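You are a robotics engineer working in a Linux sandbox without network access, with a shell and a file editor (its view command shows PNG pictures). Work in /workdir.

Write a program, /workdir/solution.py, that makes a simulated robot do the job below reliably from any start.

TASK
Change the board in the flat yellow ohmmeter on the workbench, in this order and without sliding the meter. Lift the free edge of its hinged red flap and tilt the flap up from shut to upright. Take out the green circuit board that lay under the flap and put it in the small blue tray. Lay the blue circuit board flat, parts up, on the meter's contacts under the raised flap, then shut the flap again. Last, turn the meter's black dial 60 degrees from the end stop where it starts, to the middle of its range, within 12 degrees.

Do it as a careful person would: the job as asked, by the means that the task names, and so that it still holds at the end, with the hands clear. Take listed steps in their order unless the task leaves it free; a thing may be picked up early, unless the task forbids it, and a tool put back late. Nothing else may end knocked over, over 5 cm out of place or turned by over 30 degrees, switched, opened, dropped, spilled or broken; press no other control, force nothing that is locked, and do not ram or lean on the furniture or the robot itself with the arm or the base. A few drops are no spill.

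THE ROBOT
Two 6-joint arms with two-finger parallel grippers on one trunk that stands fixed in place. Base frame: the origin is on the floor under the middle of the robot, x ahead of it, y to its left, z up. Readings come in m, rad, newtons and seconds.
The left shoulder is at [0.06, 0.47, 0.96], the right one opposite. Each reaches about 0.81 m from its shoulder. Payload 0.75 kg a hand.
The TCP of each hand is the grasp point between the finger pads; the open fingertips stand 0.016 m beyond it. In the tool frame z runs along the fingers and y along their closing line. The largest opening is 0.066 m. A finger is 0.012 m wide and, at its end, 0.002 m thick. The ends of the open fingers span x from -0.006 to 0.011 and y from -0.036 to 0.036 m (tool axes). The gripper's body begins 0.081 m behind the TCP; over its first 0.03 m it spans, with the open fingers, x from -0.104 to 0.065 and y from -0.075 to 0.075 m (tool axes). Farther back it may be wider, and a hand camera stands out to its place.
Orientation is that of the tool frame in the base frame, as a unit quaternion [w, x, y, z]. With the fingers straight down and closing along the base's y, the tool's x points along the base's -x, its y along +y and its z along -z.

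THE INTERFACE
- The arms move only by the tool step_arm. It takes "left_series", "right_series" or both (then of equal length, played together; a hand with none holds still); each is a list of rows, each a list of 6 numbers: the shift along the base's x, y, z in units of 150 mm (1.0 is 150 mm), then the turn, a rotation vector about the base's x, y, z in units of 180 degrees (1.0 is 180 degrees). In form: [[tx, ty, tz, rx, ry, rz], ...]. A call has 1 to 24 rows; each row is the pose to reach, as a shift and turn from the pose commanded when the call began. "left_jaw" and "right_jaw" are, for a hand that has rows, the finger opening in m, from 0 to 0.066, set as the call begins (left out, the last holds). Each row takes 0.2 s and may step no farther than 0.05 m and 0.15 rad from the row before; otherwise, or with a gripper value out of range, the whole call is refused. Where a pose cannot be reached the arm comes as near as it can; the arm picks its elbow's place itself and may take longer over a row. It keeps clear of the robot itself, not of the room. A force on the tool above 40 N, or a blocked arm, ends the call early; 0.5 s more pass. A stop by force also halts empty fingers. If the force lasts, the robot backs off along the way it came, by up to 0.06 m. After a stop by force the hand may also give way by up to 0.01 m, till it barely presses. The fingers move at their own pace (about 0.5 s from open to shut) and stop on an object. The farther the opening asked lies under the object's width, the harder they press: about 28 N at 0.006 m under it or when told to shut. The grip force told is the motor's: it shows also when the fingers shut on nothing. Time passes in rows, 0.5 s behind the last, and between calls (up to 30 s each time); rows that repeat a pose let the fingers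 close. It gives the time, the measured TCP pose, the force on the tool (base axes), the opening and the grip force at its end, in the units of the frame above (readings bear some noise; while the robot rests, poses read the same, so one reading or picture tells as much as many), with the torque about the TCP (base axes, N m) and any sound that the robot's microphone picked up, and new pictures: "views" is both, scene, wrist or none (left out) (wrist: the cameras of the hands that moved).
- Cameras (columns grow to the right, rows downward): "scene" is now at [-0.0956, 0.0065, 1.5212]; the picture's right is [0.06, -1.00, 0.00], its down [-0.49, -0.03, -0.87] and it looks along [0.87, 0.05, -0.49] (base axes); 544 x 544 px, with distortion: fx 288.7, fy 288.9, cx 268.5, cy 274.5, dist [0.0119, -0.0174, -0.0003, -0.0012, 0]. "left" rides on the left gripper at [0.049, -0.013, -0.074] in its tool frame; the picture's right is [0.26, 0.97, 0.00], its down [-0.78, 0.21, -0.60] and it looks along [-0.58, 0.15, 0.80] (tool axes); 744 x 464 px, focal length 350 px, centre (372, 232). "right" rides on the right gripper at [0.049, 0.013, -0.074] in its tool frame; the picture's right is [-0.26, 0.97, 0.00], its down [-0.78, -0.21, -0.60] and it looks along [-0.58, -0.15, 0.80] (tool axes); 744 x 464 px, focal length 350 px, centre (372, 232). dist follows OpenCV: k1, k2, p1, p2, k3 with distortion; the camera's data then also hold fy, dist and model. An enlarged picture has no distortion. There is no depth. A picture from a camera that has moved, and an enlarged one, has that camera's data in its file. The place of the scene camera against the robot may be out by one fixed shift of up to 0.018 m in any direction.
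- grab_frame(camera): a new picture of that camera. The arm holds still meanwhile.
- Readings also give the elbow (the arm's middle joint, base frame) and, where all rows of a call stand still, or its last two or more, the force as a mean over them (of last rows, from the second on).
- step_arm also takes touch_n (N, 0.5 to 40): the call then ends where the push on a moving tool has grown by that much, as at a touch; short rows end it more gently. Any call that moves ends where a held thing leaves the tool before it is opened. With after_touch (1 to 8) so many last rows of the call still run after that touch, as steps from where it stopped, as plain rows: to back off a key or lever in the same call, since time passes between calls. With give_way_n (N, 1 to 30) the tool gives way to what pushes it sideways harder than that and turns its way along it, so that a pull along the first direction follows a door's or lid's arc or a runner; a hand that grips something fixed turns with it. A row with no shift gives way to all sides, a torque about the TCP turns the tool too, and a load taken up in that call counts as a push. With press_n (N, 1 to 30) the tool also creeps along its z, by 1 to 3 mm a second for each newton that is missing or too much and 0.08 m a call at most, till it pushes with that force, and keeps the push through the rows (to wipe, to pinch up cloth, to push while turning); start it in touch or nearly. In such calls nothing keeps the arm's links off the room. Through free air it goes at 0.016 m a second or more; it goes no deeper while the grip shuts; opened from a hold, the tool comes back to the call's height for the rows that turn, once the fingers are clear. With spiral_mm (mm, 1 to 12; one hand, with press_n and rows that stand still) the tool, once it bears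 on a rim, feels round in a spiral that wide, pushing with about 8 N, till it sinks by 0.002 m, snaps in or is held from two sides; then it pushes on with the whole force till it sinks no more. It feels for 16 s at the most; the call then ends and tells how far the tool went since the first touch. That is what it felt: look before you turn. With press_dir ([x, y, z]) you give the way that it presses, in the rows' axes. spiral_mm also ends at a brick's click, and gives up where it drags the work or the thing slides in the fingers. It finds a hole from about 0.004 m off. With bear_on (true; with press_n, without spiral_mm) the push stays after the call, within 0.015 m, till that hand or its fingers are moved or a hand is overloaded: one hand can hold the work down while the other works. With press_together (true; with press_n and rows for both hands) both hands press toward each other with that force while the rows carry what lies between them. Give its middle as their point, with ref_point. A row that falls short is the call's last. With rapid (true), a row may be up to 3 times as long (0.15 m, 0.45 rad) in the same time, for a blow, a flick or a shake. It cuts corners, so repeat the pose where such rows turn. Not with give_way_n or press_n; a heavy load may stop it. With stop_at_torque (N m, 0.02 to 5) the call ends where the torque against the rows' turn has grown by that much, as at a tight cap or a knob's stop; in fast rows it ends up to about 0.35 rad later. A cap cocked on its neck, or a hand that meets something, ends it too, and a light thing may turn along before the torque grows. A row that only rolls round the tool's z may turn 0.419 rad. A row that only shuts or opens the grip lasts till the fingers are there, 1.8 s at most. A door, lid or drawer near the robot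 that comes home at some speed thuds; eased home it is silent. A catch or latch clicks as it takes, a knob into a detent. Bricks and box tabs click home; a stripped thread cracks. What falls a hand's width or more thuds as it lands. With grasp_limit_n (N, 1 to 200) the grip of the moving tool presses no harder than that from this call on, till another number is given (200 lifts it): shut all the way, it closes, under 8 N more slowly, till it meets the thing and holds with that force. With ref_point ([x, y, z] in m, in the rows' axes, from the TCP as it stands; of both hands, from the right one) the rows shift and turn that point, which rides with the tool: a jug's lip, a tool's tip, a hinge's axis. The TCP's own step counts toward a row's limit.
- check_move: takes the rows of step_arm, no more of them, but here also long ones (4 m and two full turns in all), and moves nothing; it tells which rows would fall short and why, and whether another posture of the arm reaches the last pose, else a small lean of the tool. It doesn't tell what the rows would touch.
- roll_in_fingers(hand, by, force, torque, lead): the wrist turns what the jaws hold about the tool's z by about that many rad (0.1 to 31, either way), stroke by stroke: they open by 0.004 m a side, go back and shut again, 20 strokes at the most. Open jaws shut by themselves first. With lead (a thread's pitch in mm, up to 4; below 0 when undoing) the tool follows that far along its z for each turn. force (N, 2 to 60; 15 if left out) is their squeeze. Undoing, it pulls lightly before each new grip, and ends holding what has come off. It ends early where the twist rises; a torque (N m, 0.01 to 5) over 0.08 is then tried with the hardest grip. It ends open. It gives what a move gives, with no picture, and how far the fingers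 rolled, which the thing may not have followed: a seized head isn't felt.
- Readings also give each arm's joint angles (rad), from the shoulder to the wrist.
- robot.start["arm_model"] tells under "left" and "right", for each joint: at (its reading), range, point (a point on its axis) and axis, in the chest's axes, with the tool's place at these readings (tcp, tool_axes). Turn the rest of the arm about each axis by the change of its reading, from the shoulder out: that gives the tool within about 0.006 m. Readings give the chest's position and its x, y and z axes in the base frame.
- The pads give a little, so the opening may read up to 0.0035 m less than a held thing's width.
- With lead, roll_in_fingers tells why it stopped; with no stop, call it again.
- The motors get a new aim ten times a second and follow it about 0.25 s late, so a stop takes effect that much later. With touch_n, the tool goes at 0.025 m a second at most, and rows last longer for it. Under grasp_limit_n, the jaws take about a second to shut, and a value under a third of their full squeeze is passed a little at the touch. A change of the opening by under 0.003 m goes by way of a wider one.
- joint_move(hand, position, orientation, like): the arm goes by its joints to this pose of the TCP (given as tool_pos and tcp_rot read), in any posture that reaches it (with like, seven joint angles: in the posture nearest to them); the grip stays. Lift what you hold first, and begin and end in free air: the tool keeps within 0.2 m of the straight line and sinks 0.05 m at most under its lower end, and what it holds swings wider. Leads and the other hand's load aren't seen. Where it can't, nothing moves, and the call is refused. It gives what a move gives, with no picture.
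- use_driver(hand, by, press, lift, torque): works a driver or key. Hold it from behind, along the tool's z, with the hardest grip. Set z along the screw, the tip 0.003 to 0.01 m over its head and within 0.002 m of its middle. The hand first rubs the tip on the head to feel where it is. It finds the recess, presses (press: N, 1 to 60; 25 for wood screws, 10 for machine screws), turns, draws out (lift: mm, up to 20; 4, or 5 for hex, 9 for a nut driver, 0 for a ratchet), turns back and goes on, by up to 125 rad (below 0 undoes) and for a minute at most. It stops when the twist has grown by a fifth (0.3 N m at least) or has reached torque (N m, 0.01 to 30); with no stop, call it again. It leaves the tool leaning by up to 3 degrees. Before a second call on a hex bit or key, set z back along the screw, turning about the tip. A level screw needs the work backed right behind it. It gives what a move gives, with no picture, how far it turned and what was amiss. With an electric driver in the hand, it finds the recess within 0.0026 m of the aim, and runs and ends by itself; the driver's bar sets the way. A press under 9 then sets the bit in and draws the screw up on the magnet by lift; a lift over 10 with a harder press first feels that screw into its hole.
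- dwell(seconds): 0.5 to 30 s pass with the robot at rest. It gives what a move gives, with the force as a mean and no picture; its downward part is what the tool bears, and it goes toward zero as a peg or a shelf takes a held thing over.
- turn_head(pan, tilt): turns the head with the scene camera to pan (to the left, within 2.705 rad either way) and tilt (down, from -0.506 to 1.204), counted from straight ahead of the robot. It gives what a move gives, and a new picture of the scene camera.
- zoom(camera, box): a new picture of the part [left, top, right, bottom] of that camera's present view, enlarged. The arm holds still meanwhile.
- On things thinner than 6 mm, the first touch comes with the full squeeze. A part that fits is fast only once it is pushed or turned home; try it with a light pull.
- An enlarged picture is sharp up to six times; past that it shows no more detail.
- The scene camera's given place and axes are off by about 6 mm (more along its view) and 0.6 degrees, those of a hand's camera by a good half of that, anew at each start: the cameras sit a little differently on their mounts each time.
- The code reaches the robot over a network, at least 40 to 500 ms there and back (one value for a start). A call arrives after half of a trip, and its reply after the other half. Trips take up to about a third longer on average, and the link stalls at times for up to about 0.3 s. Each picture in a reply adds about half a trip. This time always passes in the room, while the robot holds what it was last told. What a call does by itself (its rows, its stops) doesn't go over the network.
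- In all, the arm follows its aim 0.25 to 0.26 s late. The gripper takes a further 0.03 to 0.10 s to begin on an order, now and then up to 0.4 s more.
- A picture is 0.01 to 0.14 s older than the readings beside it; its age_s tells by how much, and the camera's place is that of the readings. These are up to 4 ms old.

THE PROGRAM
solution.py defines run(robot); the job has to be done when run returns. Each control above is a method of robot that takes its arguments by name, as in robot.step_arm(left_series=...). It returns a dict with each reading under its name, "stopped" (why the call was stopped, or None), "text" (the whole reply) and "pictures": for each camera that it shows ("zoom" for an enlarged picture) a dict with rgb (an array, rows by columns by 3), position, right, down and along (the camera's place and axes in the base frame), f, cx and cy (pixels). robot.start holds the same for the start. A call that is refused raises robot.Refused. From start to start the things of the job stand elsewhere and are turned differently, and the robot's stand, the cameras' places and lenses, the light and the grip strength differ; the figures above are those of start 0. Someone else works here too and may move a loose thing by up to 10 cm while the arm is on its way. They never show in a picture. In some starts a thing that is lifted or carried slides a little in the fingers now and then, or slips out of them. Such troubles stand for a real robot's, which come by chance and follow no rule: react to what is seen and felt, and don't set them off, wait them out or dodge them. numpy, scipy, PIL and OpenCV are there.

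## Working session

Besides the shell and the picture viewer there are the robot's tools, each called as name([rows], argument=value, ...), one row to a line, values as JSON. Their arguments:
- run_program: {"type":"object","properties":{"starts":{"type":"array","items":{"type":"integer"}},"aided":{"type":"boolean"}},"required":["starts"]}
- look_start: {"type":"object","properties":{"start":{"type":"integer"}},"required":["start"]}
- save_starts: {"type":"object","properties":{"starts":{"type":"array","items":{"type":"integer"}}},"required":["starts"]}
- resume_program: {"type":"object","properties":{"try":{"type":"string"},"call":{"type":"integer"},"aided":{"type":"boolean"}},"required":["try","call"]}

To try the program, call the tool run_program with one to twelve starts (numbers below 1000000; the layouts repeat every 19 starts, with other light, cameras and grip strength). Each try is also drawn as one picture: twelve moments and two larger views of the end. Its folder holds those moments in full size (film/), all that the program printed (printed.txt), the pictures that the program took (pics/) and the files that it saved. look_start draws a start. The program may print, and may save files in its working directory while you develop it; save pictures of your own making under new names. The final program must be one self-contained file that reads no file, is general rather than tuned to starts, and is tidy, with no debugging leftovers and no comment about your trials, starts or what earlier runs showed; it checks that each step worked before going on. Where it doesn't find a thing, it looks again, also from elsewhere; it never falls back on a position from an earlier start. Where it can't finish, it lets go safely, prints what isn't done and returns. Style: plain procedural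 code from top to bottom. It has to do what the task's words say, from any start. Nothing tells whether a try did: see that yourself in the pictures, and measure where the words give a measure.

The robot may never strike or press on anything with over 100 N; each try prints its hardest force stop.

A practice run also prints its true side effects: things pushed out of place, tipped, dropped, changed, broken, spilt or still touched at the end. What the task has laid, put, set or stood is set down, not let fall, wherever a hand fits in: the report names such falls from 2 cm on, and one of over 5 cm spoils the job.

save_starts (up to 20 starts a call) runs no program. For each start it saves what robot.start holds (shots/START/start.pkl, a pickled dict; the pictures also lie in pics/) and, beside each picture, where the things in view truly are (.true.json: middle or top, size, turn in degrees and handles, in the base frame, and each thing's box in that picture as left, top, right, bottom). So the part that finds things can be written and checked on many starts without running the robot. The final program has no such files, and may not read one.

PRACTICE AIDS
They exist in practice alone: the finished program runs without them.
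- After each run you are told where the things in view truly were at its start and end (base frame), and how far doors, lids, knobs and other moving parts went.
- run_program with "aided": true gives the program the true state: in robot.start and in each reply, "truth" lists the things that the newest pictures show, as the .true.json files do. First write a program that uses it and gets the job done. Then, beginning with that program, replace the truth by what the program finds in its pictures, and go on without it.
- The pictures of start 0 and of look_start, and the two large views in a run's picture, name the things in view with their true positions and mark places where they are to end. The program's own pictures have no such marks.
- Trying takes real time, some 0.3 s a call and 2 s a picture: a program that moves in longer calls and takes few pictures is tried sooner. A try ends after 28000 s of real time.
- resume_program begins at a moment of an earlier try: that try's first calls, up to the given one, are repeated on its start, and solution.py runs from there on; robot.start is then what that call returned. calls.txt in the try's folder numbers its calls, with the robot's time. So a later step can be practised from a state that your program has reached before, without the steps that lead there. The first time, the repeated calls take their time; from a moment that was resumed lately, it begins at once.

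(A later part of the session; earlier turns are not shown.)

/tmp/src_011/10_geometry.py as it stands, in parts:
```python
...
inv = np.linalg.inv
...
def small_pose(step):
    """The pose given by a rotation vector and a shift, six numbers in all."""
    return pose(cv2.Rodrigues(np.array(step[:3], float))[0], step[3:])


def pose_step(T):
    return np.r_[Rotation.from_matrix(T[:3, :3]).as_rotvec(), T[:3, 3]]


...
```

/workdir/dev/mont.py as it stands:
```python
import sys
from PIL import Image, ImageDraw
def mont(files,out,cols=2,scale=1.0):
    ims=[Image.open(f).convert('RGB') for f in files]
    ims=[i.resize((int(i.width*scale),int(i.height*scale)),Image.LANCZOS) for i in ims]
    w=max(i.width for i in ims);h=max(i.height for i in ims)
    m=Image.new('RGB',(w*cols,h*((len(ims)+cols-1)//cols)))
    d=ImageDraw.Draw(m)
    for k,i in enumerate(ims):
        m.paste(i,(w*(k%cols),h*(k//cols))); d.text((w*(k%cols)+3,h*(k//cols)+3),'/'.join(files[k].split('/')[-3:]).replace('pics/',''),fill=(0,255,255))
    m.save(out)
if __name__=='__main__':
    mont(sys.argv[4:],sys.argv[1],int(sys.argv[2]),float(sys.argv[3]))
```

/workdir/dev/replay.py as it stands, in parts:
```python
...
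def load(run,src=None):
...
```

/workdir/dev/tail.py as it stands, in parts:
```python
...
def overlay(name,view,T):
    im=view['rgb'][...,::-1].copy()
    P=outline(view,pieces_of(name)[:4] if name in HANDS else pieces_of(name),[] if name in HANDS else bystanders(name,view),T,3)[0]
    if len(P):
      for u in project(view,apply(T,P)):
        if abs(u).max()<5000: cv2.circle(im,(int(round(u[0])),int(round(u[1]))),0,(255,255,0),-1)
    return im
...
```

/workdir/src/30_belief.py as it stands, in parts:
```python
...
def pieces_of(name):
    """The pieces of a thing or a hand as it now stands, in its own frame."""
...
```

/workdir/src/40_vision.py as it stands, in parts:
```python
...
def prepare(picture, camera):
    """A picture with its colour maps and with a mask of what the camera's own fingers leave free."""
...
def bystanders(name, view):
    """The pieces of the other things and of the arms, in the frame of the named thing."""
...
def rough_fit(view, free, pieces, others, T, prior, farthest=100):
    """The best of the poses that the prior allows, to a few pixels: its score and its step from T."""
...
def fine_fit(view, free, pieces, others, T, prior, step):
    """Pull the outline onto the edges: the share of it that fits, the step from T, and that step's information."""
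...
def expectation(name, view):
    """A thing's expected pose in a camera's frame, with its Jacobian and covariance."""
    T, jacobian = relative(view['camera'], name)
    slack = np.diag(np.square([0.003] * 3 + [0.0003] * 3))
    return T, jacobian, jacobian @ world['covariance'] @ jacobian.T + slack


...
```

```bash
cd /workdir; ls runs/015_start65; cat runs/015_start65/calls.txt | cut -c1-200 | head -40; cat src/40_vision.py
```

```text
calls.pkl
calls.txt
film
film.png
log.txt
o005_meter_s.jpg
o009_tray_s.jpg
o011_blue_s.jpg
o012_meter_s.jpg
o014_meter_r.jpg
o015_meter_s.jpg
o017_meter_r.jpg
o018_meter_s.jpg
o025_meter_s.jpg
o027_meter_s.jpg
o029_meter_r.jpg
o031_meter_r.jpg
o033_meter_r.jpg
pics
printed.txt
snap_step0.pkl
solution.py
1 1.2 s turn_head
2 3.5 s joint_move
3 5.1 s joint_move
4 5.2 s grab_frame
5 5.4 s zoom
6 9.3 s turn_head
7 9.4 s grab_frame
8 9.6 s zoom
9 10.3 s zoom
10 11.0 s grab_frame
11 11.2 s zoom
12 12.2 s zoom
13 17.4 s step_arm
14 18.2 s step_arm
15 20.6 s zoom
16 22.1 s step_arm
17 22.9 s step_arm
18 25.2 s zoom
19 27.0 s step_arm
20 28.6 s step_arm
21 34.1 s step_arm
22 38.2 s step_arm
23 39.5 s step_arm
24 41.3 s step_arm
25 41.4 s zoom
26 47.9 s step_arm
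27 48.0 s zoom
28 54.3 s step_arm
29 55.1 s step_arm
30 60.0 s step_arm
31 60.7 s step_arm
32 73.1 s step_arm
33 73.9 s step_arm
34 86.2 s step_arm
# ---------------------------------------------------------------- fitting outlines to pictures

EDGE_WEIGHT = {'red': 1.0, 'green': 1.0, 'blue': 1.0, 'dark': 1.0, 'black': 0.6, 'yellow': 0.3, 'shade': 0.3}
KEY_COLOUR = {'meter': 'red', 'tray': 'blue', 'green': 'green', 'blue': 'blue'}
GOOD_FIT = 0.6
FAIR_FIT = 0.5


def soft_step(x):
    return 1 / (1 + np.exp(-np.clip(x, -30, 30)))


def project(picture, points):
    """Pixels of points given in the camera's frame."""
    depth = np.maximum(points[..., 2], 1e-3)
    x, y = points[..., 0] / depth, points[..., 1] / depth
    if picture.get('dist') is not None:
        k1, k2, p1, p2, k3 = picture['dist']
        r = np.minimum(x * x + y * y, 2.5)
        s = 1 + r * (k1 + r * (k2 + r * k3))
        x, y = x * s + 2 * p1 * x * y + p2 * (r + 2 * x * x), y * s + p1 * (r + 2 * y * y) + 2 * p2 * x * y
    return np.stack([picture['cx'] - 0.5 + picture['f'] * x,
                     picture['cy'] - 0.5 + picture.get('fy', picture['f']) * y], -1)


def sample(image, pixels):
    grid = pixels.reshape(len(pixels), -1, 2).astype(np.float32)
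    values = cv2.remap(image, grid[..., 0], grid[..., 1], cv2.INTER_LINEAR, borderMode=cv2.BORDER_REPLICATE)
    return values.reshape(pixels.shape[:-1] + image.shape[2:])


def prepare(picture, camera):
    """A picture with its colour maps and with a mask of what the camera's own fingers leave free."""
    smooth = cv2.GaussianBlur(picture['rgb'].astype(np.float32), (0, 0), 0.7)
    r, g, b = np.log(smooth + 8).transpose(2, 0, 1)
    light = np.maximum.reduce(cv2.split(smooth))
    light /= np.percentile(light[::4, ::4], 85)
    maps = {'red': soft_step((r - g - 0.6 * (g - b) - 0.4) / 0.07) * soft_step((light - 0.2) / 0.04),
            'green': soft_step((g - r + 0.15) / 0.08) * soft_step((g - b - 0.25) / 0.1),
            'blue': soft_step((b - r + 0.55) / 0.15) * soft_step((b - g + 0.25) / 0.08),
            'black': soft_step((0.36 - light) / 0.07),
            'yellow': soft_step((g - b - 1.2) / 0.1) * soft_step((0.8 - r + g) / 0.1)}
    maps['dark'] = maps['shade'] = np.maximum(maps['blue'], maps['black'])
    inside = np.zeros(light.shape, np.float32)
    inside[3:-3, 3:-3] = 1
    view = {**picture, 'camera': camera + ' camera', 'smooth': smooth, 'maps': maps, 'inside': inside}
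    fingers = np.zeros(light.shape, np.uint8)
    if camera in HANDS:
        T = inv(locate(view['camera'])) @ locate(camera)
        for piece in pieces_of(camera)[:4]:
            pixels = np.clip(project(view, apply(T, piece['points'])), -5000, 5000)
            cv2.fillConvexPoly(fingers, cv2.convexHull(pixels.astype(np.int32)), 1)
    view['free'] = inside * (1 - cv2.dilate(fingers, np.ones((11, 11))))
    return view


def ray_entry(piece, eye, points):
    """Where the rays from the eye through the points enter a piece: 0 at the eye, 1 at the point, inf if never."""
    normals = piece['planes'][:, :3]
    rate = (points - eye) @ normals.T
    t = -(normals @ eye + piece['planes'][:, 3]) / np.where(np.abs(rate) < 1e-12, 1e-12, rate)
    enter, leave = np.where(rate < 0, t, 0).max(1), np.where(rate >= 0, t, np.inf).min(1)
    return np.where(enter < leave, enter, np.inf)


def bystanders(name, view):
    """The pieces of the other things and of the arms, in the frame of the named thing."""
    others = [other for other in THINGS + HANDS if other != name and (other in HANDS or known(other))
              and other + ' camera' != view['camera']]
    back = inv(locate(name))
    pieces = [moved_part(piece, back @ locate(other))
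              for other in others for piece in (TRAY_WALLS if other == 'tray' else pieces_of(other))]
    for hand in HANDS if view['camera'] == 'scene camera' else ():
        straight_wrist = tool_pose(hand, np.r_[joint_readings(hand)[:3], 0, 0, 0])
        pieces.append(moved_part(FOREARM_SHAPE, back @ backed_off(straight_wrist, HAND_LENGTH)))
    return pieces


def rim(view, piece, T, spacing):
    """Points spaced round the outline of one piece, in its own frame, and their outward directions in the picture."""
    seen = apply(T, piece['points'])
    pixels = project(view, seen)
    a = cv2.convexHull(pixels.astype(np.float32), returnPoints=False)[:, 0]
    b = np.roll(a, -1)
    sides = pixels[b] - pixels[a]
    lengths = norm(sides, axis=1) + 1e-9
    ends = np.r_[0, np.cumsum(lengths)]
    along = np.arange(spacing / 2, ends[-1], max(spacing, ends[-1] / 200))
    k = np.searchsorted(ends, along) - 1
    t = (along - ends[k]) / lengths[k]
    t = t * seen[a[k], 2] / (t * seen[a[k], 2] + (1 - t) * seen[b[k], 2])
    points = piece['points'][a[k]] * (1 - t[:, None]) + piece['points'][b[k]] * t[:, None]
    return points, np.c_[sides[k, 1], -sides[k, 0]] / lengths[k, None]


def outline(view, pieces, others, T, spacing):
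    """The points of the pieces' outlines that should show as edges, with their outward directions and colours."""
    eye = inv(T)[:3, 3]
    size = np.array(view['free'].shape[::-1])
    spans = [(other, project(view, apply(T, other['points']))) for other in pieces + others]
    found = [(np.zeros((0, 3)), np.zeros((0, 2)), np.zeros(0, str))]
    for piece in pieces:
        if piece['colour'] is None or apply(T, piece['points'])[:, 2].min() < 0.008:
            continue
        points, normals = rim(view, piece, T, spacing)
        pixels = project(view, apply(T, points))
        depth = apply(T, points)[:, 2]
        margin = np.c_[normals, np.zeros(len(points))] * (2 * depth[:, None] / view['f']) @ T[:3, :3]
        keep = ((pixels > -60) & (pixels < size + 60)).all(1)
        for other, span in spans:
            near = keep & ((pixels > span.min(0) - 3) & (pixels < span.max(0) + 3)).all(1)
            if other is piece or not near.any():
                continue
            clear = ray_entry(other, eye, (points - margin)[near]) > 1 - 0.0008 / depth[near]
            beside = ray_entry(other, eye, (points + margin)[near])
            if other['colour'] == piece['colour'] or other['name'] == 'finger':
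                clear &= np.isinf(beside)
            elif other['name'] != 'body':
                clear &= beside > 1 - 0.004 / depth[near]
            if piece['name'] == 'plate' and other['colour'] == 'black':
                clear &= np.isinf(beside) | (points[near, 2] > 0.0008)
            keep[near] = clear
        colours = np.where((piece['name'] == 'tray') & (points[:, 2] < 0.012), 'shade', piece['colour'])
        found.append((points[keep], normals[keep], colours[keep]))
    return [np.concatenate(column) for column in zip(*found)]


def pixel_rates(view, T, points):
    """How the pixels of points change with a small turn and shift of their frame: an n x 2 x 6 array."""
    pixels = project(view, apply(T, points))
    rates = np.stack([project(view, apply(T, points + 1e-5 * axis)) - pixels for axis in np.eye(3)], -1) / 1e-5
    return np.concatenate([np.cross(points[:, None], rates), rates], -1)


def edge_score(view, free, pixels, normals, colours, shifts, width):
    """For each shift in the picture, how well the colours end within a width of an outline."""
    score = np.zeros(len(shifts))
    for colour in set(colours):
        at = pixels[colours == colour][:, None] + shifts
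        out = width * normals[colours == colour][:, None]
        drop = sample(view['maps'][colour], at - out) - sample(view['maps'][colour], at + out)
        score += EDGE_WEIGHT[colour] * (np.maximum(drop, 0) * sample(free, at)).sum(0)
    return score


def rough_fit(view, free, pieces, others, T, prior, farthest=100):
    """The best of the poses that the prior allows, to a few pixels: its score and its step from T."""
    points, normals, colours = outline(view, pieces, others, T, 6)
    if len(points) < 8:
        return 0.0, np.zeros(6)
    points, normals, colours = [column[::len(points) // 150 + 1] for column in (points, normals, colours)]
    rates = pixel_rates(view, T, points)
    slide = rates.mean(0)
    slide_spread = slide @ prior @ slide.T
    to_step = prior @ slide.T @ inv(slide_spread)
    root = (np.eye(6) - to_step @ slide) @ np.linalg.cholesky(prior)
    _, sizes, modes = np.linalg.svd((rates @ root).reshape(-1, 6) / np.sqrt(len(points)), full_matrices=False)
    levels = [np.linspace(-2.4, 2.4, min(2 * int(size / 1.5) + 3, most))[1:-1] if size > 1.5 else [0]
              for size, most in zip(sizes, (9, 7, 5))]
    reach = np.clip(3 * np.sqrt(np.diag(slide_spread)), 6, farthest)
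    pitch = max(3, reach.max() / 20)
    shifts = pitch * np.array(list(itertools.product(*[range(-n, n + 1) for n in (reach / pitch).astype(int)])))
    likely = np.exp(-0.02 * ((shifts @ inv(slide_spread + 9 * np.eye(2))) * shifts).sum(1))
    best = (0.0, np.zeros(6))
    for mix in itertools.product(*levels):
        step = root @ modes[:3].T @ mix
        pixels = project(view, apply(T @ small_pose(step), points))
        score = edge_score(view, free, pixels, normals, colours, shifts, 0.8 * pitch) * likely
        if score.max() > best[0]:
            best = (score.max(), step + to_step @ shifts[score.argmax()])
    return best


def nearest_edges(view, free, pixels, normals, colours, reach):
    """How far out from each outline point its colour ends, and whether it does so within reach."""
    offsets = np.arange(-reach - 2, reach + 2.1, 0.5)
    lines = pixels[:, None] + normals[:, None] * offsets[:, None]
    share = np.zeros(lines.shape[:2])
    for colour in set(colours):
        share[colours == colour] = sample(view['maps'][colour], lines[colours == colour])
    shade = sample(view['smooth'], lines)
    drop = share[:, :-8] - share[:, 8:]
    contrast = norm(shade[:, 3:-5] - shade[:, 5:-3], axis=2)
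    offsets = offsets[4:-4]
    merit = np.maximum(drop, 0) * np.sqrt(contrast) * np.exp(-0.5 * (offsets / reach) ** 2) * sample(free, lines[:, 4:-4])
    best = merit.argmax(1)
    found = (drop[np.arange(len(best)), best] > 0.25) & (best > 0) & (best < len(offsets) - 1)
    weight = np.where(np.abs(offsets - offsets[best][:, None]) <= 1.6, contrast, 0)
    weight = np.maximum(weight - 0.5 * weight.max(1, keepdims=True), 0) + 1e-9
    return (weight * offsets).sum(1) / weight.sum(1), found


def fine_fit(view, free, pieces, others, T, prior, step):
    """Pull the outline onto the edges: the share of it that fits, the step from T, and that step's information."""
    for reach in (10, 7, 5, 4, 3, 3):
        points, normals, colours = outline(view, pieces, others, T @ small_pose(step), 4)
        pixels = project(view, apply(T @ small_pose(step), points))
        shown = sample(free, pixels) > 0.5 if len(points) else np.zeros(0, bool)
        if shown.sum() < 20:
            return 0.0, step, None
        points, normals, colours, pixels = points[shown], normals[shown], colours[shown], pixels[shown]
        gap, found = nearest_edges(view, free, pixels, normals, colours, reach)
        edges = pixels + normals * gap[:, None]
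        trust = np.array([EDGE_WEIGHT[colour] for colour in colours])
        for _ in range(3):
            now = T @ small_pose(step)
            miss = ((edges - project(view, apply(now, points))) * normals).sum(1)
            rates = (pixel_rates(view, now, points) * normals[..., None]).sum(1)
            weight = found / (1 + (miss / (0.35 * reach)) ** 2) ** 2 / (0.25 * reach) ** 2 * min(1, 40 / len(points))
            information = rates.T @ (rates * weight[:, None])
            step = step + np.linalg.solve(information + inv(prior), rates.T @ (weight * miss) - inv(prior) @ step)
    return (trust * found * (np.abs(miss) < 1.3)).sum() / (trust.sum() + 5), step, information


def expectation(name, view):
    """A thing's expected pose in a camera's frame, with its Jacobian and covariance."""
    T, jacobian = relative(view['camera'], name)
    slack = np.diag(np.square([0.003] * 3 + [0.0003] * 3))
    return T, jacobian, jacobian @ world['covariance'] @ jacobian.T + slack


def chip_contrast(view, T):
    """How much less coloured a board is where its black chip should be than in the opposite corner."""
    def tint(points):
        r, g, b = np.log(sample(view['smooth'], project(view, apply(T, points))) + 8).T
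        return np.percentile(np.maximum(g, b) - r, 75)

    return tint(CHIP_TOP * (-1, -1, 1)) - tint(CHIP_TOP)


def match(name, view):
    """Fit a thing, or the camera's own fingers, where expected: the share that fits, and what is to be learnt."""
    T, jacobian, prior = expectation(name, view)
    if name in HANDS:
        fit = (view, view['inside'], pieces_of(name)[:4], [], T, prior)
    else:
        fit = (view, view['free'], pieces_of(name), bystanders(name, view), T, prior)
    share, step, information = fine_fit(*fit, rough_fit(*fit)[1])
    surprise = np.sqrt(step @ inv(prior) @ step)
    trace('sight', name, view, T @ small_pose(step), share, surprise, step)
    back_to_front = name in BOARDS and chip_contrast(view, T @ small_pose(step)) < -0.4
    return 0.0 if surprise > 7 or back_to_front else share, (jacobian, prior, step, information)


def sight(name, view, needed=FAIR_FIT):
    """Whether a thing shows where expected. If it does, the picture improves what is known."""
    share, lesson = match(name, view)
    if share >= needed:
        correct(*lesson)
    return share >= needed


def discover(name, view, parent, guesses, spread, needed=GOOD_FIT):
    """Try a thing at each of these poses. If it fits near one, it is known to be there from then on."""
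    remembered = dict(world['parent']), dict(world['pose']), world['covariance'].copy()
    tries = []
    for guess in guesses:
        attach(name, parent, guess, spread)
        T, _, prior = expectation(name, view)
        fit = (view, view['free'], pieces_of(name), bystanders(name, view), T, prior)
        tries.append((*rough_fit(*fit, 6 + 0.012 * view['f'] / T[2, 3]), guess, fit))
    tries.sort(key=lambda entry: -entry[0])
    fits = [(*fine_fit(*fit, step)[:2], guess) for _, step, guess, fit in tries[:4 + len(tries) // 20]]
    share, step, guess = max(fits, key=lambda entry: entry[0])
    if name in BOARDS and parent == 'bench':
        contrast = chip_contrast(view, inv(locate(view['camera'])) @ guess @ small_pose(step))
        guess = guess @ pose(rot_z(step[2] + np.pi * (contrast < 0)), (step[3], step[4], 0))
        share *= abs(contrast) > 0.2
    attach(name, parent, guess, spread)
    if share >= needed and sight(name, view, needed):
        return True
    world['parent'], world['pose'], world['covariance'] = remembered
    return False


def support_level(place):
    """How high over the bench a board would lie at this place."""
    for name, half, level in (('meter', (0.07, 0.095), PAD[2] - 0.001), ('tray', (0.05, 0.045), TRAY_FLOOR[2])):
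        if known(name) and (np.abs(apply(inv(locate(name)), place)[:2]) < half).all():
            return level
    return 0.0


def key_point(name):
    """The middle of the patch of colour by which a thing is told, in its own frame."""
    if name == 'meter':
        return apply(flap_pose(world['flap']), (-0.053, 0, 0.002))
    return (0.012 if name == 'tray' else 0.002) * UP


def within_work_area(place):
    if known('meter') and (np.abs(apply(inv(locate('meter')), place)[:2] - (0.04, 0)) > (0.19, 0.48)).any():
        return False
    return min(norm(place - SHOULDER[hand]) for hand in HANDS) < 0.9


def blob_places(name, view, rise=0.0):
    """Where a thing's key point would be for each patch of its colour, the largest patch first."""
    mask = view['maps'][KEY_COLOUR[name]] * view['free'] > (0.9 if name == 'meter' else 0.5)
    _, _, stats, centres = cv2.connectedComponentsWithStats(mask.astype(np.uint8))
    camera = locate(view['camera'])
    places = []
    for i in 1 + np.argsort(-stats[1:, cv2.CC_STAT_AREA]):
        ray = camera[:3, :3] @ np.r_[(centres[i] + 0.5 - (view['cx'], view['cy'])) / view['f'], 1]
        height = locate('bench')[2, 3] + key_point(name)[2] + rise - camera[2, 3]
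        for level in (PAD[2] - 0.001, TRAY_FLOOR[2], 0.0) if name in BOARDS else (0.0,):
            depth = (height + level) / min(ray[2], -1e-3)
            place = camera[:3, 3] + depth * ray
            if support_level(place) == level:
                break
        area = stats[i, cv2.CC_STAT_AREA] * (depth / view['f']) ** 2
        is_tray = name == 'blue' and support_level(place) == TRAY_FLOOR[2]
        if 3e-4 < area < 0.016 and within_work_area(place) and not is_tray:
            places.append(place)
    return places


def spot(name, view, thorough=False):
    """Find a thing anywhere in a picture; if thorough, also a board that leans or a thing that is partly hidden."""
    leaning = thorough and name in BOARDS
    variants = [np.eye(4)]
    if leaning:
        variants += [small_pose(np.r_[rad(lean) * axis, 0, 0, 0]) for axis in np.eye(3)[:2] for lean in (-40, -20, 20, 40)]
    elif thorough:
        variants = [pose(position=(x, y, 0)) for x in (-0.02, 0, 0.02) for y in (-0.02, 0, 0.02)]
    for place in blob_places(name, view, 0.012 * leaning)[:3 if thorough else 5]:
        guesses = [pose(rot_z(yaw), place - rot_z(yaw) @ key_point(name)) @ variant
                   for yaw in rad(np.arange(0, 180 if name == 'tray' else 360, 20)) for variant in variants]
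        raised = name in BOARDS and support_level(place) > 0
        if discover(name, view, 'bench', guesses, LEANING if leaning else PROPPED if raised else LYING):
            return True
    return False


def trace(*a):
    pass
```

```bash
cd /workdir; python3 dev/mont.py /tmp/m.png 3 0.7 runs/015_start65/o005_meter_s.jpg runs/015_start65/o012_meter_s.jpg runs/015_start65/o014_meter_r.jpg runs/015_start65/o025_meter_s.jpg runs/015_start65/o027_meter_s.jpg runs/015_start65/o029_meter_r.jpg
```

```text
(no output)
```

View /tmp/m.png

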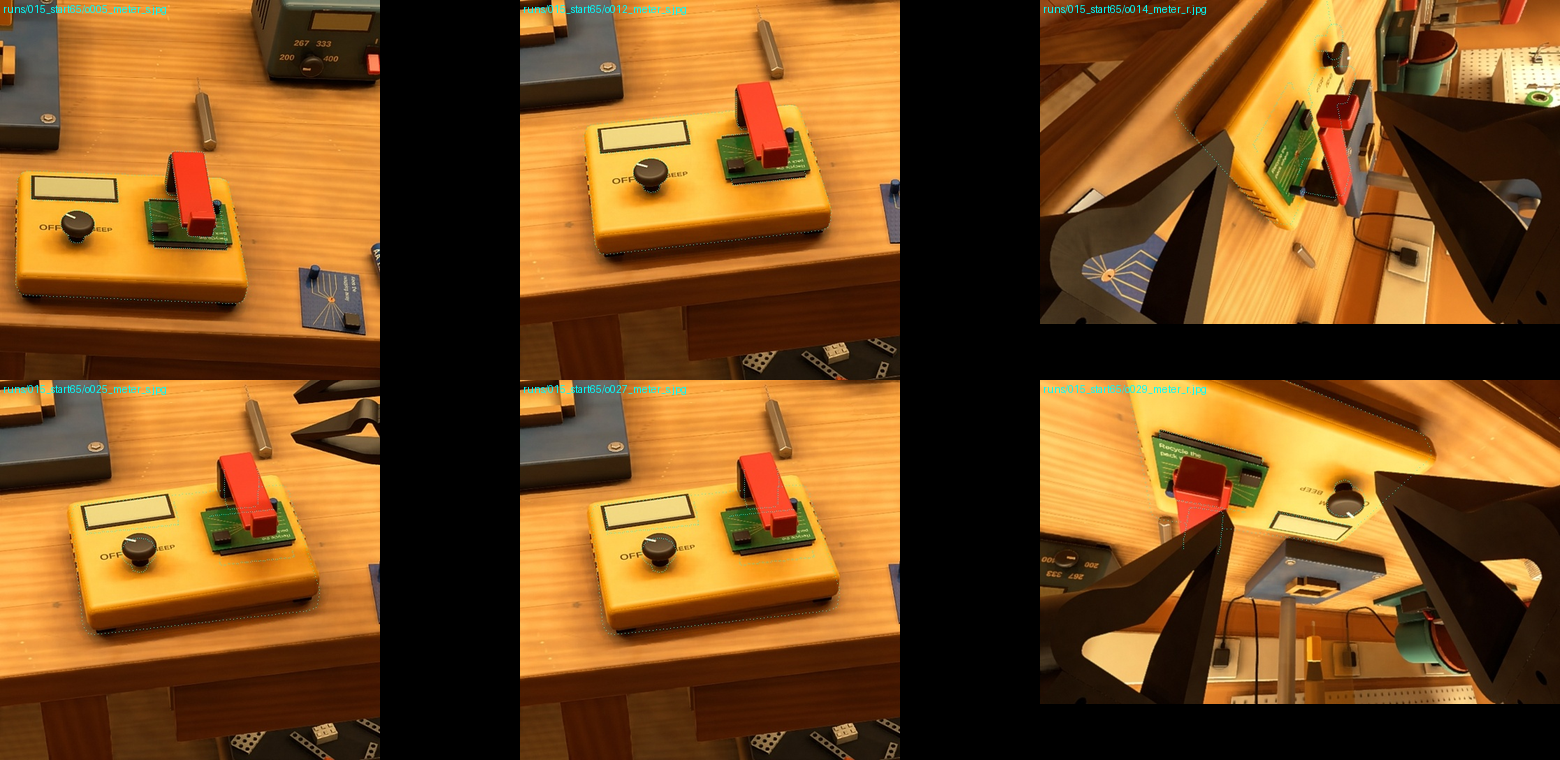

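```bash
cd /workdir; cat src/30_belief.py; cat dev/replay.py; cat dev/tail.py; cat src/20_shapes.py
```

```text
# ---------------------------------------------------------------- what is known about the world
# Each frame hangs from a parent and has six uncertain numbers: a small turn and shift, or, for a hand,
# the errors of its six joint readings.

FRAMES = HANDS + ('left base', 'right base', 'left camera', 'right camera', 'scene camera', 'head', 'bench') + THINGS
BENCH_HEIGHT_GUESS = 0.8
LYING = (0.004, 0.004, 0.12, 0.008, 0.008, 0.0005)
PROPPED = (0.03, 0.03, 0.12, 0.008, 0.008, 0.0015)
LEANING = (0.15, 0.15, 0.15, 0.012, 0.012, 0.008)
NUDGED = np.array([0, 0, 0.03, 0.003, 0.003, 0])
JOINT_DRIFT = np.array([0.003, 0.003, 0.003, 0.012, 0.006, 0.012])

world = {}


def block(name):
    return slice(6 * FRAMES.index(name), 6 * FRAMES.index(name) + 6)


def joint_readings(hand):
    return np.delete(world['reply'][hand + '_joint angles'], 2) * JOINT_SIGN[hand]


def locate(name, tweak=None):
    """The pose of a frame in the base frame, optionally with one frame's numbers changed a little."""
    if name is None:
        return np.eye(4)
    step = tweak[1] if tweak and tweak[0] == name else None
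    if name in HANDS:
        q = joint_readings(name) + world['joint error'][name]
        return locate(name + ' base', tweak) @ tool_pose(name, q if step is None else q + step)
    T = locate(world['parent'][name], tweak) @ world['pose'][name]
    return T if step is None else T @ small_pose(step)


def lineage(name):
    if name is None:
        return []
    return [name] + lineage(name + ' base' if name in HANDS else world['parent'][name])


def attach(name, parent, T, spread):
    """Start afresh on a frame: it hangs from this parent, at the pose T in the base frame."""
    world['parent'][name] = parent
    world['pose'][name] = inv(locate(parent)) @ T
    world['covariance'][block(name)] = 0
    world['covariance'][:, block(name)] = 0
    loosen(name, spread)


def loosen(name, spread):
    world['covariance'][block(name), block(name)] += np.diag(np.square(spread))


def known(name):
    return name in world['pose']


def relative(observer, name):
    """The pose of one frame seen from another, and how it changes with the uncertain numbers."""
    T = inv(locate(observer)) @ locate(name)
    jacobian = np.zeros((6, 6 * len(FRAMES)))
    for frame in set(lineage(observer)) ^ set(lineage(name)):
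        for i, step in enumerate(np.eye(6) * 1e-5):
            change = inv(T) @ inv(locate(observer, (frame, step))) @ locate(name, (frame, step))
            jacobian[:, block(frame).start + i] = pose_step(change) / 1e-5
    return T, jacobian


def correct(jacobian, prior, step, information):
    """Take in a measured change of a relative pose."""
    gain = world['covariance'] @ jacobian.T @ inv(prior)
    world['covariance'] -= gain @ (prior - inv(inv(prior) + information)) @ gain.T
    change = gain @ step
    for name in FRAMES:
        if name in HANDS:
            world['joint error'][name] = world['joint error'][name] + change[block(name)]
        elif known(name):
            world['pose'][name] = world['pose'][name] @ small_pose(change[block(name)])


def note(reply):
    """Keep the newest readings. An arm's errors are less sure the farther it has moved."""
    before = {hand: joint_readings(hand) for hand in HANDS}
    world['reply'] = reply
    for hand in HANDS:
        travel = np.abs(joint_readings(hand) - before[hand])
        loosen(hand, JOINT_DRIFT * np.sqrt(0.5 * travel + 0.5 * travel.max()))
        loosen(hand + ' base', np.array([0, 0, 0, 1, 1, 1]) * MM * np.sqrt(travel.max()))
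    return reply


def camera_pose(picture):
    u, _, v = np.linalg.svd(np.c_[picture['right'], picture['down'], picture['along']])
    return pose(u @ v, picture['position'])


def begin(robot):
    start = robot.start
    world.clear()
    world.update({'robot': robot, 'reply': start, 'parent': {}, 'pose': {}, 'flap': 0.0, 'flap sure': True,
                  'covariance': np.zeros((6 * len(FRAMES),) * 2), 'joint error': {}, 'command': {}, 'lag': {},
                  'easy reach': dict.fromkeys(HANDS, 0.585), 'lost': set()})
    for hand in HANDS:
        world['joint error'][hand] = np.zeros(6)
        world['command'][hand] = joint_readings(hand)
        world['lag'][hand] = np.zeros((2, 6))
        attach(hand + ' base', None, np.eye(4), (0, 0, 0, 0.002, 0.002, 0.002))
        loosen(hand, (0.02, 0.02, 0.02, 0.045, 0.03, 0.045))
        attach(hand + ' camera', hand, camera_pose(start['pictures'][hand]), (0.005,) * 3 + (0.003,) * 3)
    attach('head', None, camera_pose(start['pictures']['scene']), np.zeros(6))
    attach('scene camera', 'head', locate('head'), (0.01,) * 3 + (0.012,) * 3)
    attach('bench', None, pose(position=BENCH_HEIGHT_GUESS * UP), (0.002, 0.002, 0, 0, 0, 0.02))


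def opening_mm(hand):
    return max(0, round(world['reply'][hand + '_opening'] / MM))


def pieces_of(name):
    """The pieces of a thing or a hand as it now stands, in its own frame."""
    if name in HANDS:
        return hand_shape(opening_mm(name))
    if name != 'meter':
        return SHAPES[name]
    flap = [moved_part(piece, flap_pose(world['flap'])) for piece in FLAP_SHAPE]
    return SHAPES['meter'] + [piece if world['flap sure'] else {**piece, 'colour': None} for piece in flap]


"""Replays a recorded try offline: the same program, fed the recorded replies."""
import sys,pickle,glob,os
def load(run,src=None):
    d=glob.glob('/workdir/runs/%s*'%run)[0]; g={'__name__':'x'}
    exec(compile(open(src or d+'/solution.py').read(),'solution.py','exec'),g)
    start,L=pickle.load(open(d+'/calls.pkl','rb'))
    class Done(BaseException): pass
    class R:
        Refused=type('Refused',(Exception,),{})
        def __init__(s,stop): s.start=start; s.i=0; s.stop=stop
        def __getattr__(s,k):
            def f(**a):
                if s.i>=len(L) or g['DEV']['n']>=s.stop: raise Done()
                kk,aa,o=L[s.i]; s.i+=1; assert kk==k,(s.i,kk,k); return o
            return f
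    def go(stop):
        os.makedirs('/tmp/rp',exist_ok=True); os.chdir('/tmp/rp')
        try: g['body'](g['Rec'](R(stop)))
        except Done: pass
        os.chdir('/workdir')
    return g,go,L
# ================= dev only
import pickle, time, os
np.set_printoptions(precision=1,suppress=True,linewidth=170)
DEV={'n':0,'log':[],'k':0}
def overlay(name,view,T):
    im=view['rgb'][...,::-1].copy()
    P=outline(view,pieces_of(name)[:4] if name in HANDS else pieces_of(name),[] if name in HANDS else bystanders(name,view),T,3)[0]
    if len(P):
      for u in project(view,apply(T,P)):
        if abs(u).max()<5000: cv2.circle(im,(int(round(u[0])),int(round(u[1]))),0,(255,255,0),-1)
    return im
LOGF=[]
def log(*a):
    if not LOGF: LOGF.append(open('log.txt','w'))
    print('[%d]'%DEV['n'],*a,file=LOGF[0],flush=True)
def trace(kind,*a):
    if kind=='sight':
        name,view,T,share,surprise,step=a
        log('  sight %-6s %-13s share %.2f surprise %.1f'%(name,view['camera'],share,surprise),step*1000)
        if name not in HANDS: cv2.imwrite('o%03d_%s_%s.jpg'%(DEV['n'],name,view['camera'][0]),overlay(name,view,T))
    elif kind=='move':
        hand,q=a; r=world['reply']
        log('move',hand,'at',locate(hand)[:3,3]*1000,'miss',(tool_pose(hand,joint_readings(hand))[:3,3]-tool_pose(hand,q)[:3,3])*1000,'dq',(joint_readings(hand)-q)*1000,'F',r[hand+'_contact_force'],'open',r[hand+'_opening'])
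    elif kind=='stop': log('STOP',a[0],a[1]['stopped'],a[1]['text'][:300]); print('STOP',DEV['n'],a[1]['stopped'])
    elif kind=='flap': log('  flap share %.2f angle %.1f'%(a[1],np.degrees(a[2])))
    elif kind=='dial': log('  dial max %.0f med %.0f conc %.2f angle %.1f'%(a[1].max(),np.median(a[1]),abs(a[2]),np.degrees(np.angle(a[2]))))
    elif kind=='done': snap('step%d'%a[0])
    else: log(kind,*a)
class Rec:
    def __init__(s,r): s.r=r; s.start=r.start; s.Refused=r.Refused
    def __getattr__(s,k):
        def f(**a):
            o=getattr(s.r,k)(**a); DEV['n']+=1; DEV['log'].append((k,a,o))
            for l in o['text'].split('\n'):
                if any(w in l for w in('sound','left the','slip','itself','short')): log('TEXT',l)
            return o
        return f
def show():
    log(*['%s@%s %s y%d t%d'%(n,world['parent'][n],np.round(locate(n)[:3,3]*1000).astype(int),np.degrees(bearing(locate(n)[:3,0])),np.degrees(np.arccos(min(1,locate(n)[2,2])))) for n in THINGS if known(n)])
def snap(tag):
    show(); log('SNAP',tag); pickle.dump((DEV['n'],{k:v for k,v in world.items() if k!='robot'}),open('snap_%s.pkl'%tag,'wb'))
def restore(robot,path):
    DEV['n'],w=pickle.load(open(path,'rb')); world.clear(); world.update(w); world['robot']=robot
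def devrun(robot,body):
    robot=Rec(robot)
    try: body(robot)
    finally:
        pickle.dump((robot.start,DEV['log']),open('calls.pkl','wb')); print('calls',DEV['n'],'cpu',round(time.process_time()))
# ---------------------------------------------------------------- shapes (tables in mm)
# The meter's frame lies on the bench under its middle, x toward the hinge, y toward the dial's side.
# A board's frame lies under its middle, x along its length.

PAD = np.array([0, -50, 34]) * MM
HINGE = np.array([48, -50, 70]) * MM
KNOB = np.array([-22, 45, 48]) * MM
MARK_HEIGHT = 53.1 * MM
CAPACITOR = np.array([25, 12.7, 1.6]) * MM
CHIP_TOP = np.array([[x, y, 6.3] for x in (-29.5, -26.5, -23.5, -20.5) for y in (-18.5, -16.5, -14.5, -12.5)]) * MM
TRAY_FLOOR = np.array([0, 0, 3.5]) * MM
FINGER_CORNER = np.array([8.4, 0, 16]) * MM
BOARDS = ('green', 'blue')
THINGS = ('meter', 'tray') + BOARDS
NOUN = {'meter': 'meter', 'tray': 'tray', 'green': 'green board', 'blue': 'blue board'}


def box(x0, x1, y0, y1, z0, z1, rounding=0.0):
    signs = np.array(list(itertools.product((-1, 1), repeat=3)))
    low, high = np.array([x0, y0, z0]), np.array([x1, y1, z1])
    corners = (low + high) / 2 + signs * ((high - low) / 2 - rounding)
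    bulges = np.array(list(itertools.product((0, 1), repeat=3))[1:], float)
    bulges /= norm(bulges, axis=1)[:, None]
    return np.unique((corners[:, None] + rounding * signs[:, None] * bulges).reshape(-1, 3), axis=0) * MM


def disc(x, y, *rings):
    """Points of a round, upright body, from its (radius, height) rings."""
    a = np.linspace(0, 2 * np.pi, 20, endpoint=False)
    return np.vstack([np.c_[x + r * np.cos(a), y + r * np.sin(a), np.full(len(a), z)] for r, z in rings]) * MM


def part(name, points, colour=None):
    """A convex piece of a thing. One without a colour only hides others."""
    hull = ConvexHull(points)
    return {'name': name, 'points': points, 'colour': colour, 'faces': points[hull.simplices],
            'planes': np.unique(hull.equations.round(7), axis=0)}


def moved_part(piece, T):
    normals = piece['planes'][:, :3] @ T[:3, :3].T
    planes = np.c_[normals, piece['planes'][:, 3] - normals @ T[:3, 3]]
    return {**piece, 'points': apply(T, piece['points']), 'planes': planes}


def board_shape(colour):
    x, y, z = CAPACITOR / MM
    return [part('plate', box(-35, 35, -25, 25, 0, z), colour),
            part('capacitor', disc(x, y, (3.6, z), (3.6, 12), (2.6, 13)), 'blue'),
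            part('chip', box(-31.7, -18.5, -20.8, -9.9, z, 6.3), 'black')]


FLAP_SHAPE = [part('flap', box(-93, 2, -14, 14, -3, 3, 2), 'red'),
              part('tab', box(-103, -93, -10, 10, -2.6, 18, 2), 'red'),
              part('foot', box(-56, -40, -9, 9, -10, -3))]
SHAPES = {
    'meter': [part('body', box(-70, 70, -95, 95, 4.4, 32, 8.2), 'yellow'),
              part('pad', box(-30, 30, -80, -20, 32, 34), 'black'),
              part('post', box(39.2, 57.5, -63.5, -36.5, 30, 65, 2.5), 'black'),
              part('display', box(26, 57.6, 7, 83, 31.5, 32.1), 'black'),
              part('knob', disc(-22, 45, (13.2, 44.7), (14, 47), (14, 49), (12.7, 51.6)), 'black'),
              part('stem', disc(-22, 45, (6.3, 32), (6.3, 44.7)), 'black')],
    'tray': [part('tray', np.vstack([disc(x, y, (11.8, 0), (14, 24.3), (13, 25.2))
                                     for x in (-41.5, 41.5) for y in (-36, 36)]), 'dark')],
    'green': board_shape('green'),
    'blue': board_shape('blue'),
}
TRAY_WALLS = [part('wall', box(*sides, 0, 25))
              for sides in ((-55, -51, -50, 50), (51, 55, -50, 50), (-55, 55, -50, -46), (-55, 55, 46, 50))]


def flap_pose(angle):
    return pose(rot_y(angle), HINGE)


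@functools.lru_cache(maxsize=None)
def hand_shape(opening_mm):
    """The pieces of a hand in its tool frame."""
    sections = [(16, -1.6, 8.4, 0, 1.65), (-30, -17.7, 17.8, 4.4, 21.4), (-60, -30, 30, 4.4, 36), (-81, -30, 30, 4.4, 36)]
    pieces = []
    for side in (-1, 1):
        rings = [np.array([[x, side * (opening_mm / 2 + y), z] for x in (x0, x1) for y in (y0, y1)]) * MM
                 for z, x0, x1, y0, y1 in sections]
        pieces += [part('tip', np.vstack(rings[:2]), 'black'), part('finger', np.vstack(rings[1:]))]
    return pieces + [part('rail', box(-32, 32, -75, 75, -111, -81)), part('lens', box(30, 65, -32, 32, -111, -70)),
                     part('block', box(-106, -30, -23, 23, -135, -94)), part('wrist', box(-35, 35, -35, 35, -230, -111))]


def surface_points(piece, spacing):
    points = []
    for a, b, c in piece['faces']:
        count = int(max(norm(b - a), norm(c - a), norm(c - b)) / spacing) + 1
        i, j = np.nonzero(np.add.outer(range(count + 1), range(count + 1)) <= count)
        points.append(a + (np.outer(i, b - a) + np.outer(j, c - a)) / count)
    points = np.vstack(points)
    return np.vstack([piece['points'], points[np.unique(np.round(points / spacing), axis=0, return_index=True)[1]]])


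@functools.lru_cache(maxsize=None)
def hand_points(opening_mm):
    return np.vstack([surface_points(piece, 0.004 if piece['name'] == 'tip' else 0.012)
                      for piece in hand_shape(opening_mm)])


FOREARM_SHAPE = part('forearm', box(-35, 35, -35, 35, -300, 30))
BOARD_POINTS = surface_points(SHAPES['green'][0], 0.005)
```

View /workdir/runs/015_start65/o014_meter_r.jpg

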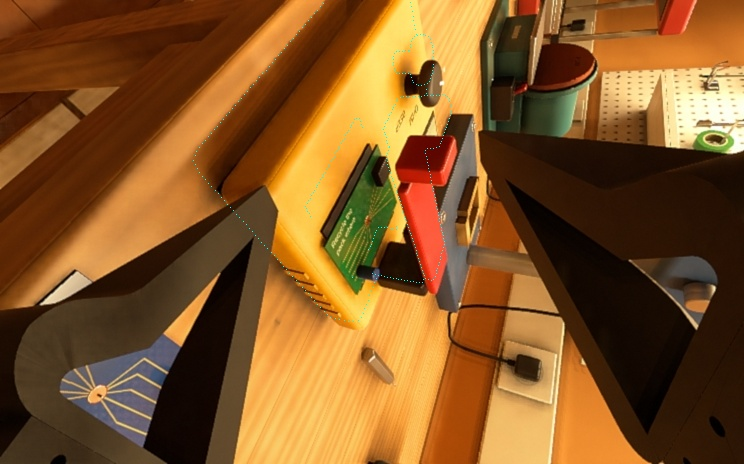

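```bash
cd /workdir; cat > dev/d65.py <<'EOF'
import sys; sys.path.insert(0,'/workdir/dev')
from replay import load
import numpy as np, cv2, time
g,go,L=load('015_start65'); go(14)
globals().update({k:v for k,v in g.items() if not k.startswith('__')})
print([ (i,k) for i,(k,a,o) in enumerate(L[:16])])
EOF
cat >> dev/d65.py <<'EOF'
pic=L[13][2]['pictures']['right']
view=prepare(pic,'right')
T,J,prior=expectation('meter',view)
print('sd',np.sqrt(np.diag(prior))*1000)
cv2.imwrite('/tmp/a0.png',overlay('meter',view,T))
fit=(view,view['free'],pieces_of('meter'),bystanders('meter',view),T,prior)
t=time.time(); sc,st=rough_fit(*fit); print(sc,st*1000,time.time()-t)
cv2.imwrite('/tmp/a1.png',overlay('meter',view,T@small_pose(st)))
rng=np.random.default_rng(0); Lc=np.linalg.cholesky(prior); res=[]
for i in range(40):
    s0=Lc@rng.normal(size=6)*1.3
    f2=(view,view['free'],pieces_of('meter'),bystanders('meter',view),T@small_pose(s0),prior*0.15)
    sc,st=rough_fit(*f2)
    s1=pose_step(small_pose(s0)@small_pose(st))
    sh,st,_=fine_fit(*fit,s1)
    res.append((sh,sc,np.sqrt(st@inv(prior)@st),st))
res.sort(key=lambda r:-r[0])
for r in res[:8]: print('%.2f %.1f %.1f'%r[:3],r[3]*1000)
cv2.imwrite('/tmp/a2.png',overlay('meter',view,T@small_pose(res[0][3])))
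EOF
python3 dev/d65.py; python3 dev/mont.py /tmp/m.png 3 0.8 /tmp/a0.png /tmp/a1.png /tmp/a2.png
```

```text
[(0, 'turn_head'), (1, 'joint_move'), (2, 'joint_move'), (3, 'grab_frame'), (4, 'zoom'), (5, 'turn_head'), (6, 'grab_frame'), (7, 'zoom'), (8, 'zoom'), (9, 'grab_frame'), (10, 'zoom'), (11, 'zoom'), (12, 'step_arm'), (13, 'step_arm'), (14, 'zoom'), (15, 'step_arm')]
sd [45.1 51.5 47.7 16.2 14.2 21.9]
23.733528824107562 [  42.1   40.8 -134.3   34.8  -11.     7.4] 2.8076863288879395
0.83 17.5 4.6 [115.7  64.5 -96.9  41.4 -16.9  17.3]
0.83 14.7 4.6 [115.6  64.6 -96.9  41.4 -16.9  17.3]
0.52 23.6 3.3 [  59.4   47.8 -130.7   42.   -24.7   15.7]
0.30 14.6 2.8 [  77.7   59.6 -109.7   24.7  -19.7   17.2]
0.29 13.5 2.8 [  78.8   55.2 -109.9   25.1  -18.9   17. ]
0.29 5.8 3.3 [  58.3   14.4 -129.8   47.3  -17.4   11.7]
0.27 12.3 2.8 [  86.7   53.9 -107.1   25.9  -15.9   16.3]
0.22 8.3 2.7 [  78.2   46.6 -110.6   26.5  -16.1   15.7]
```

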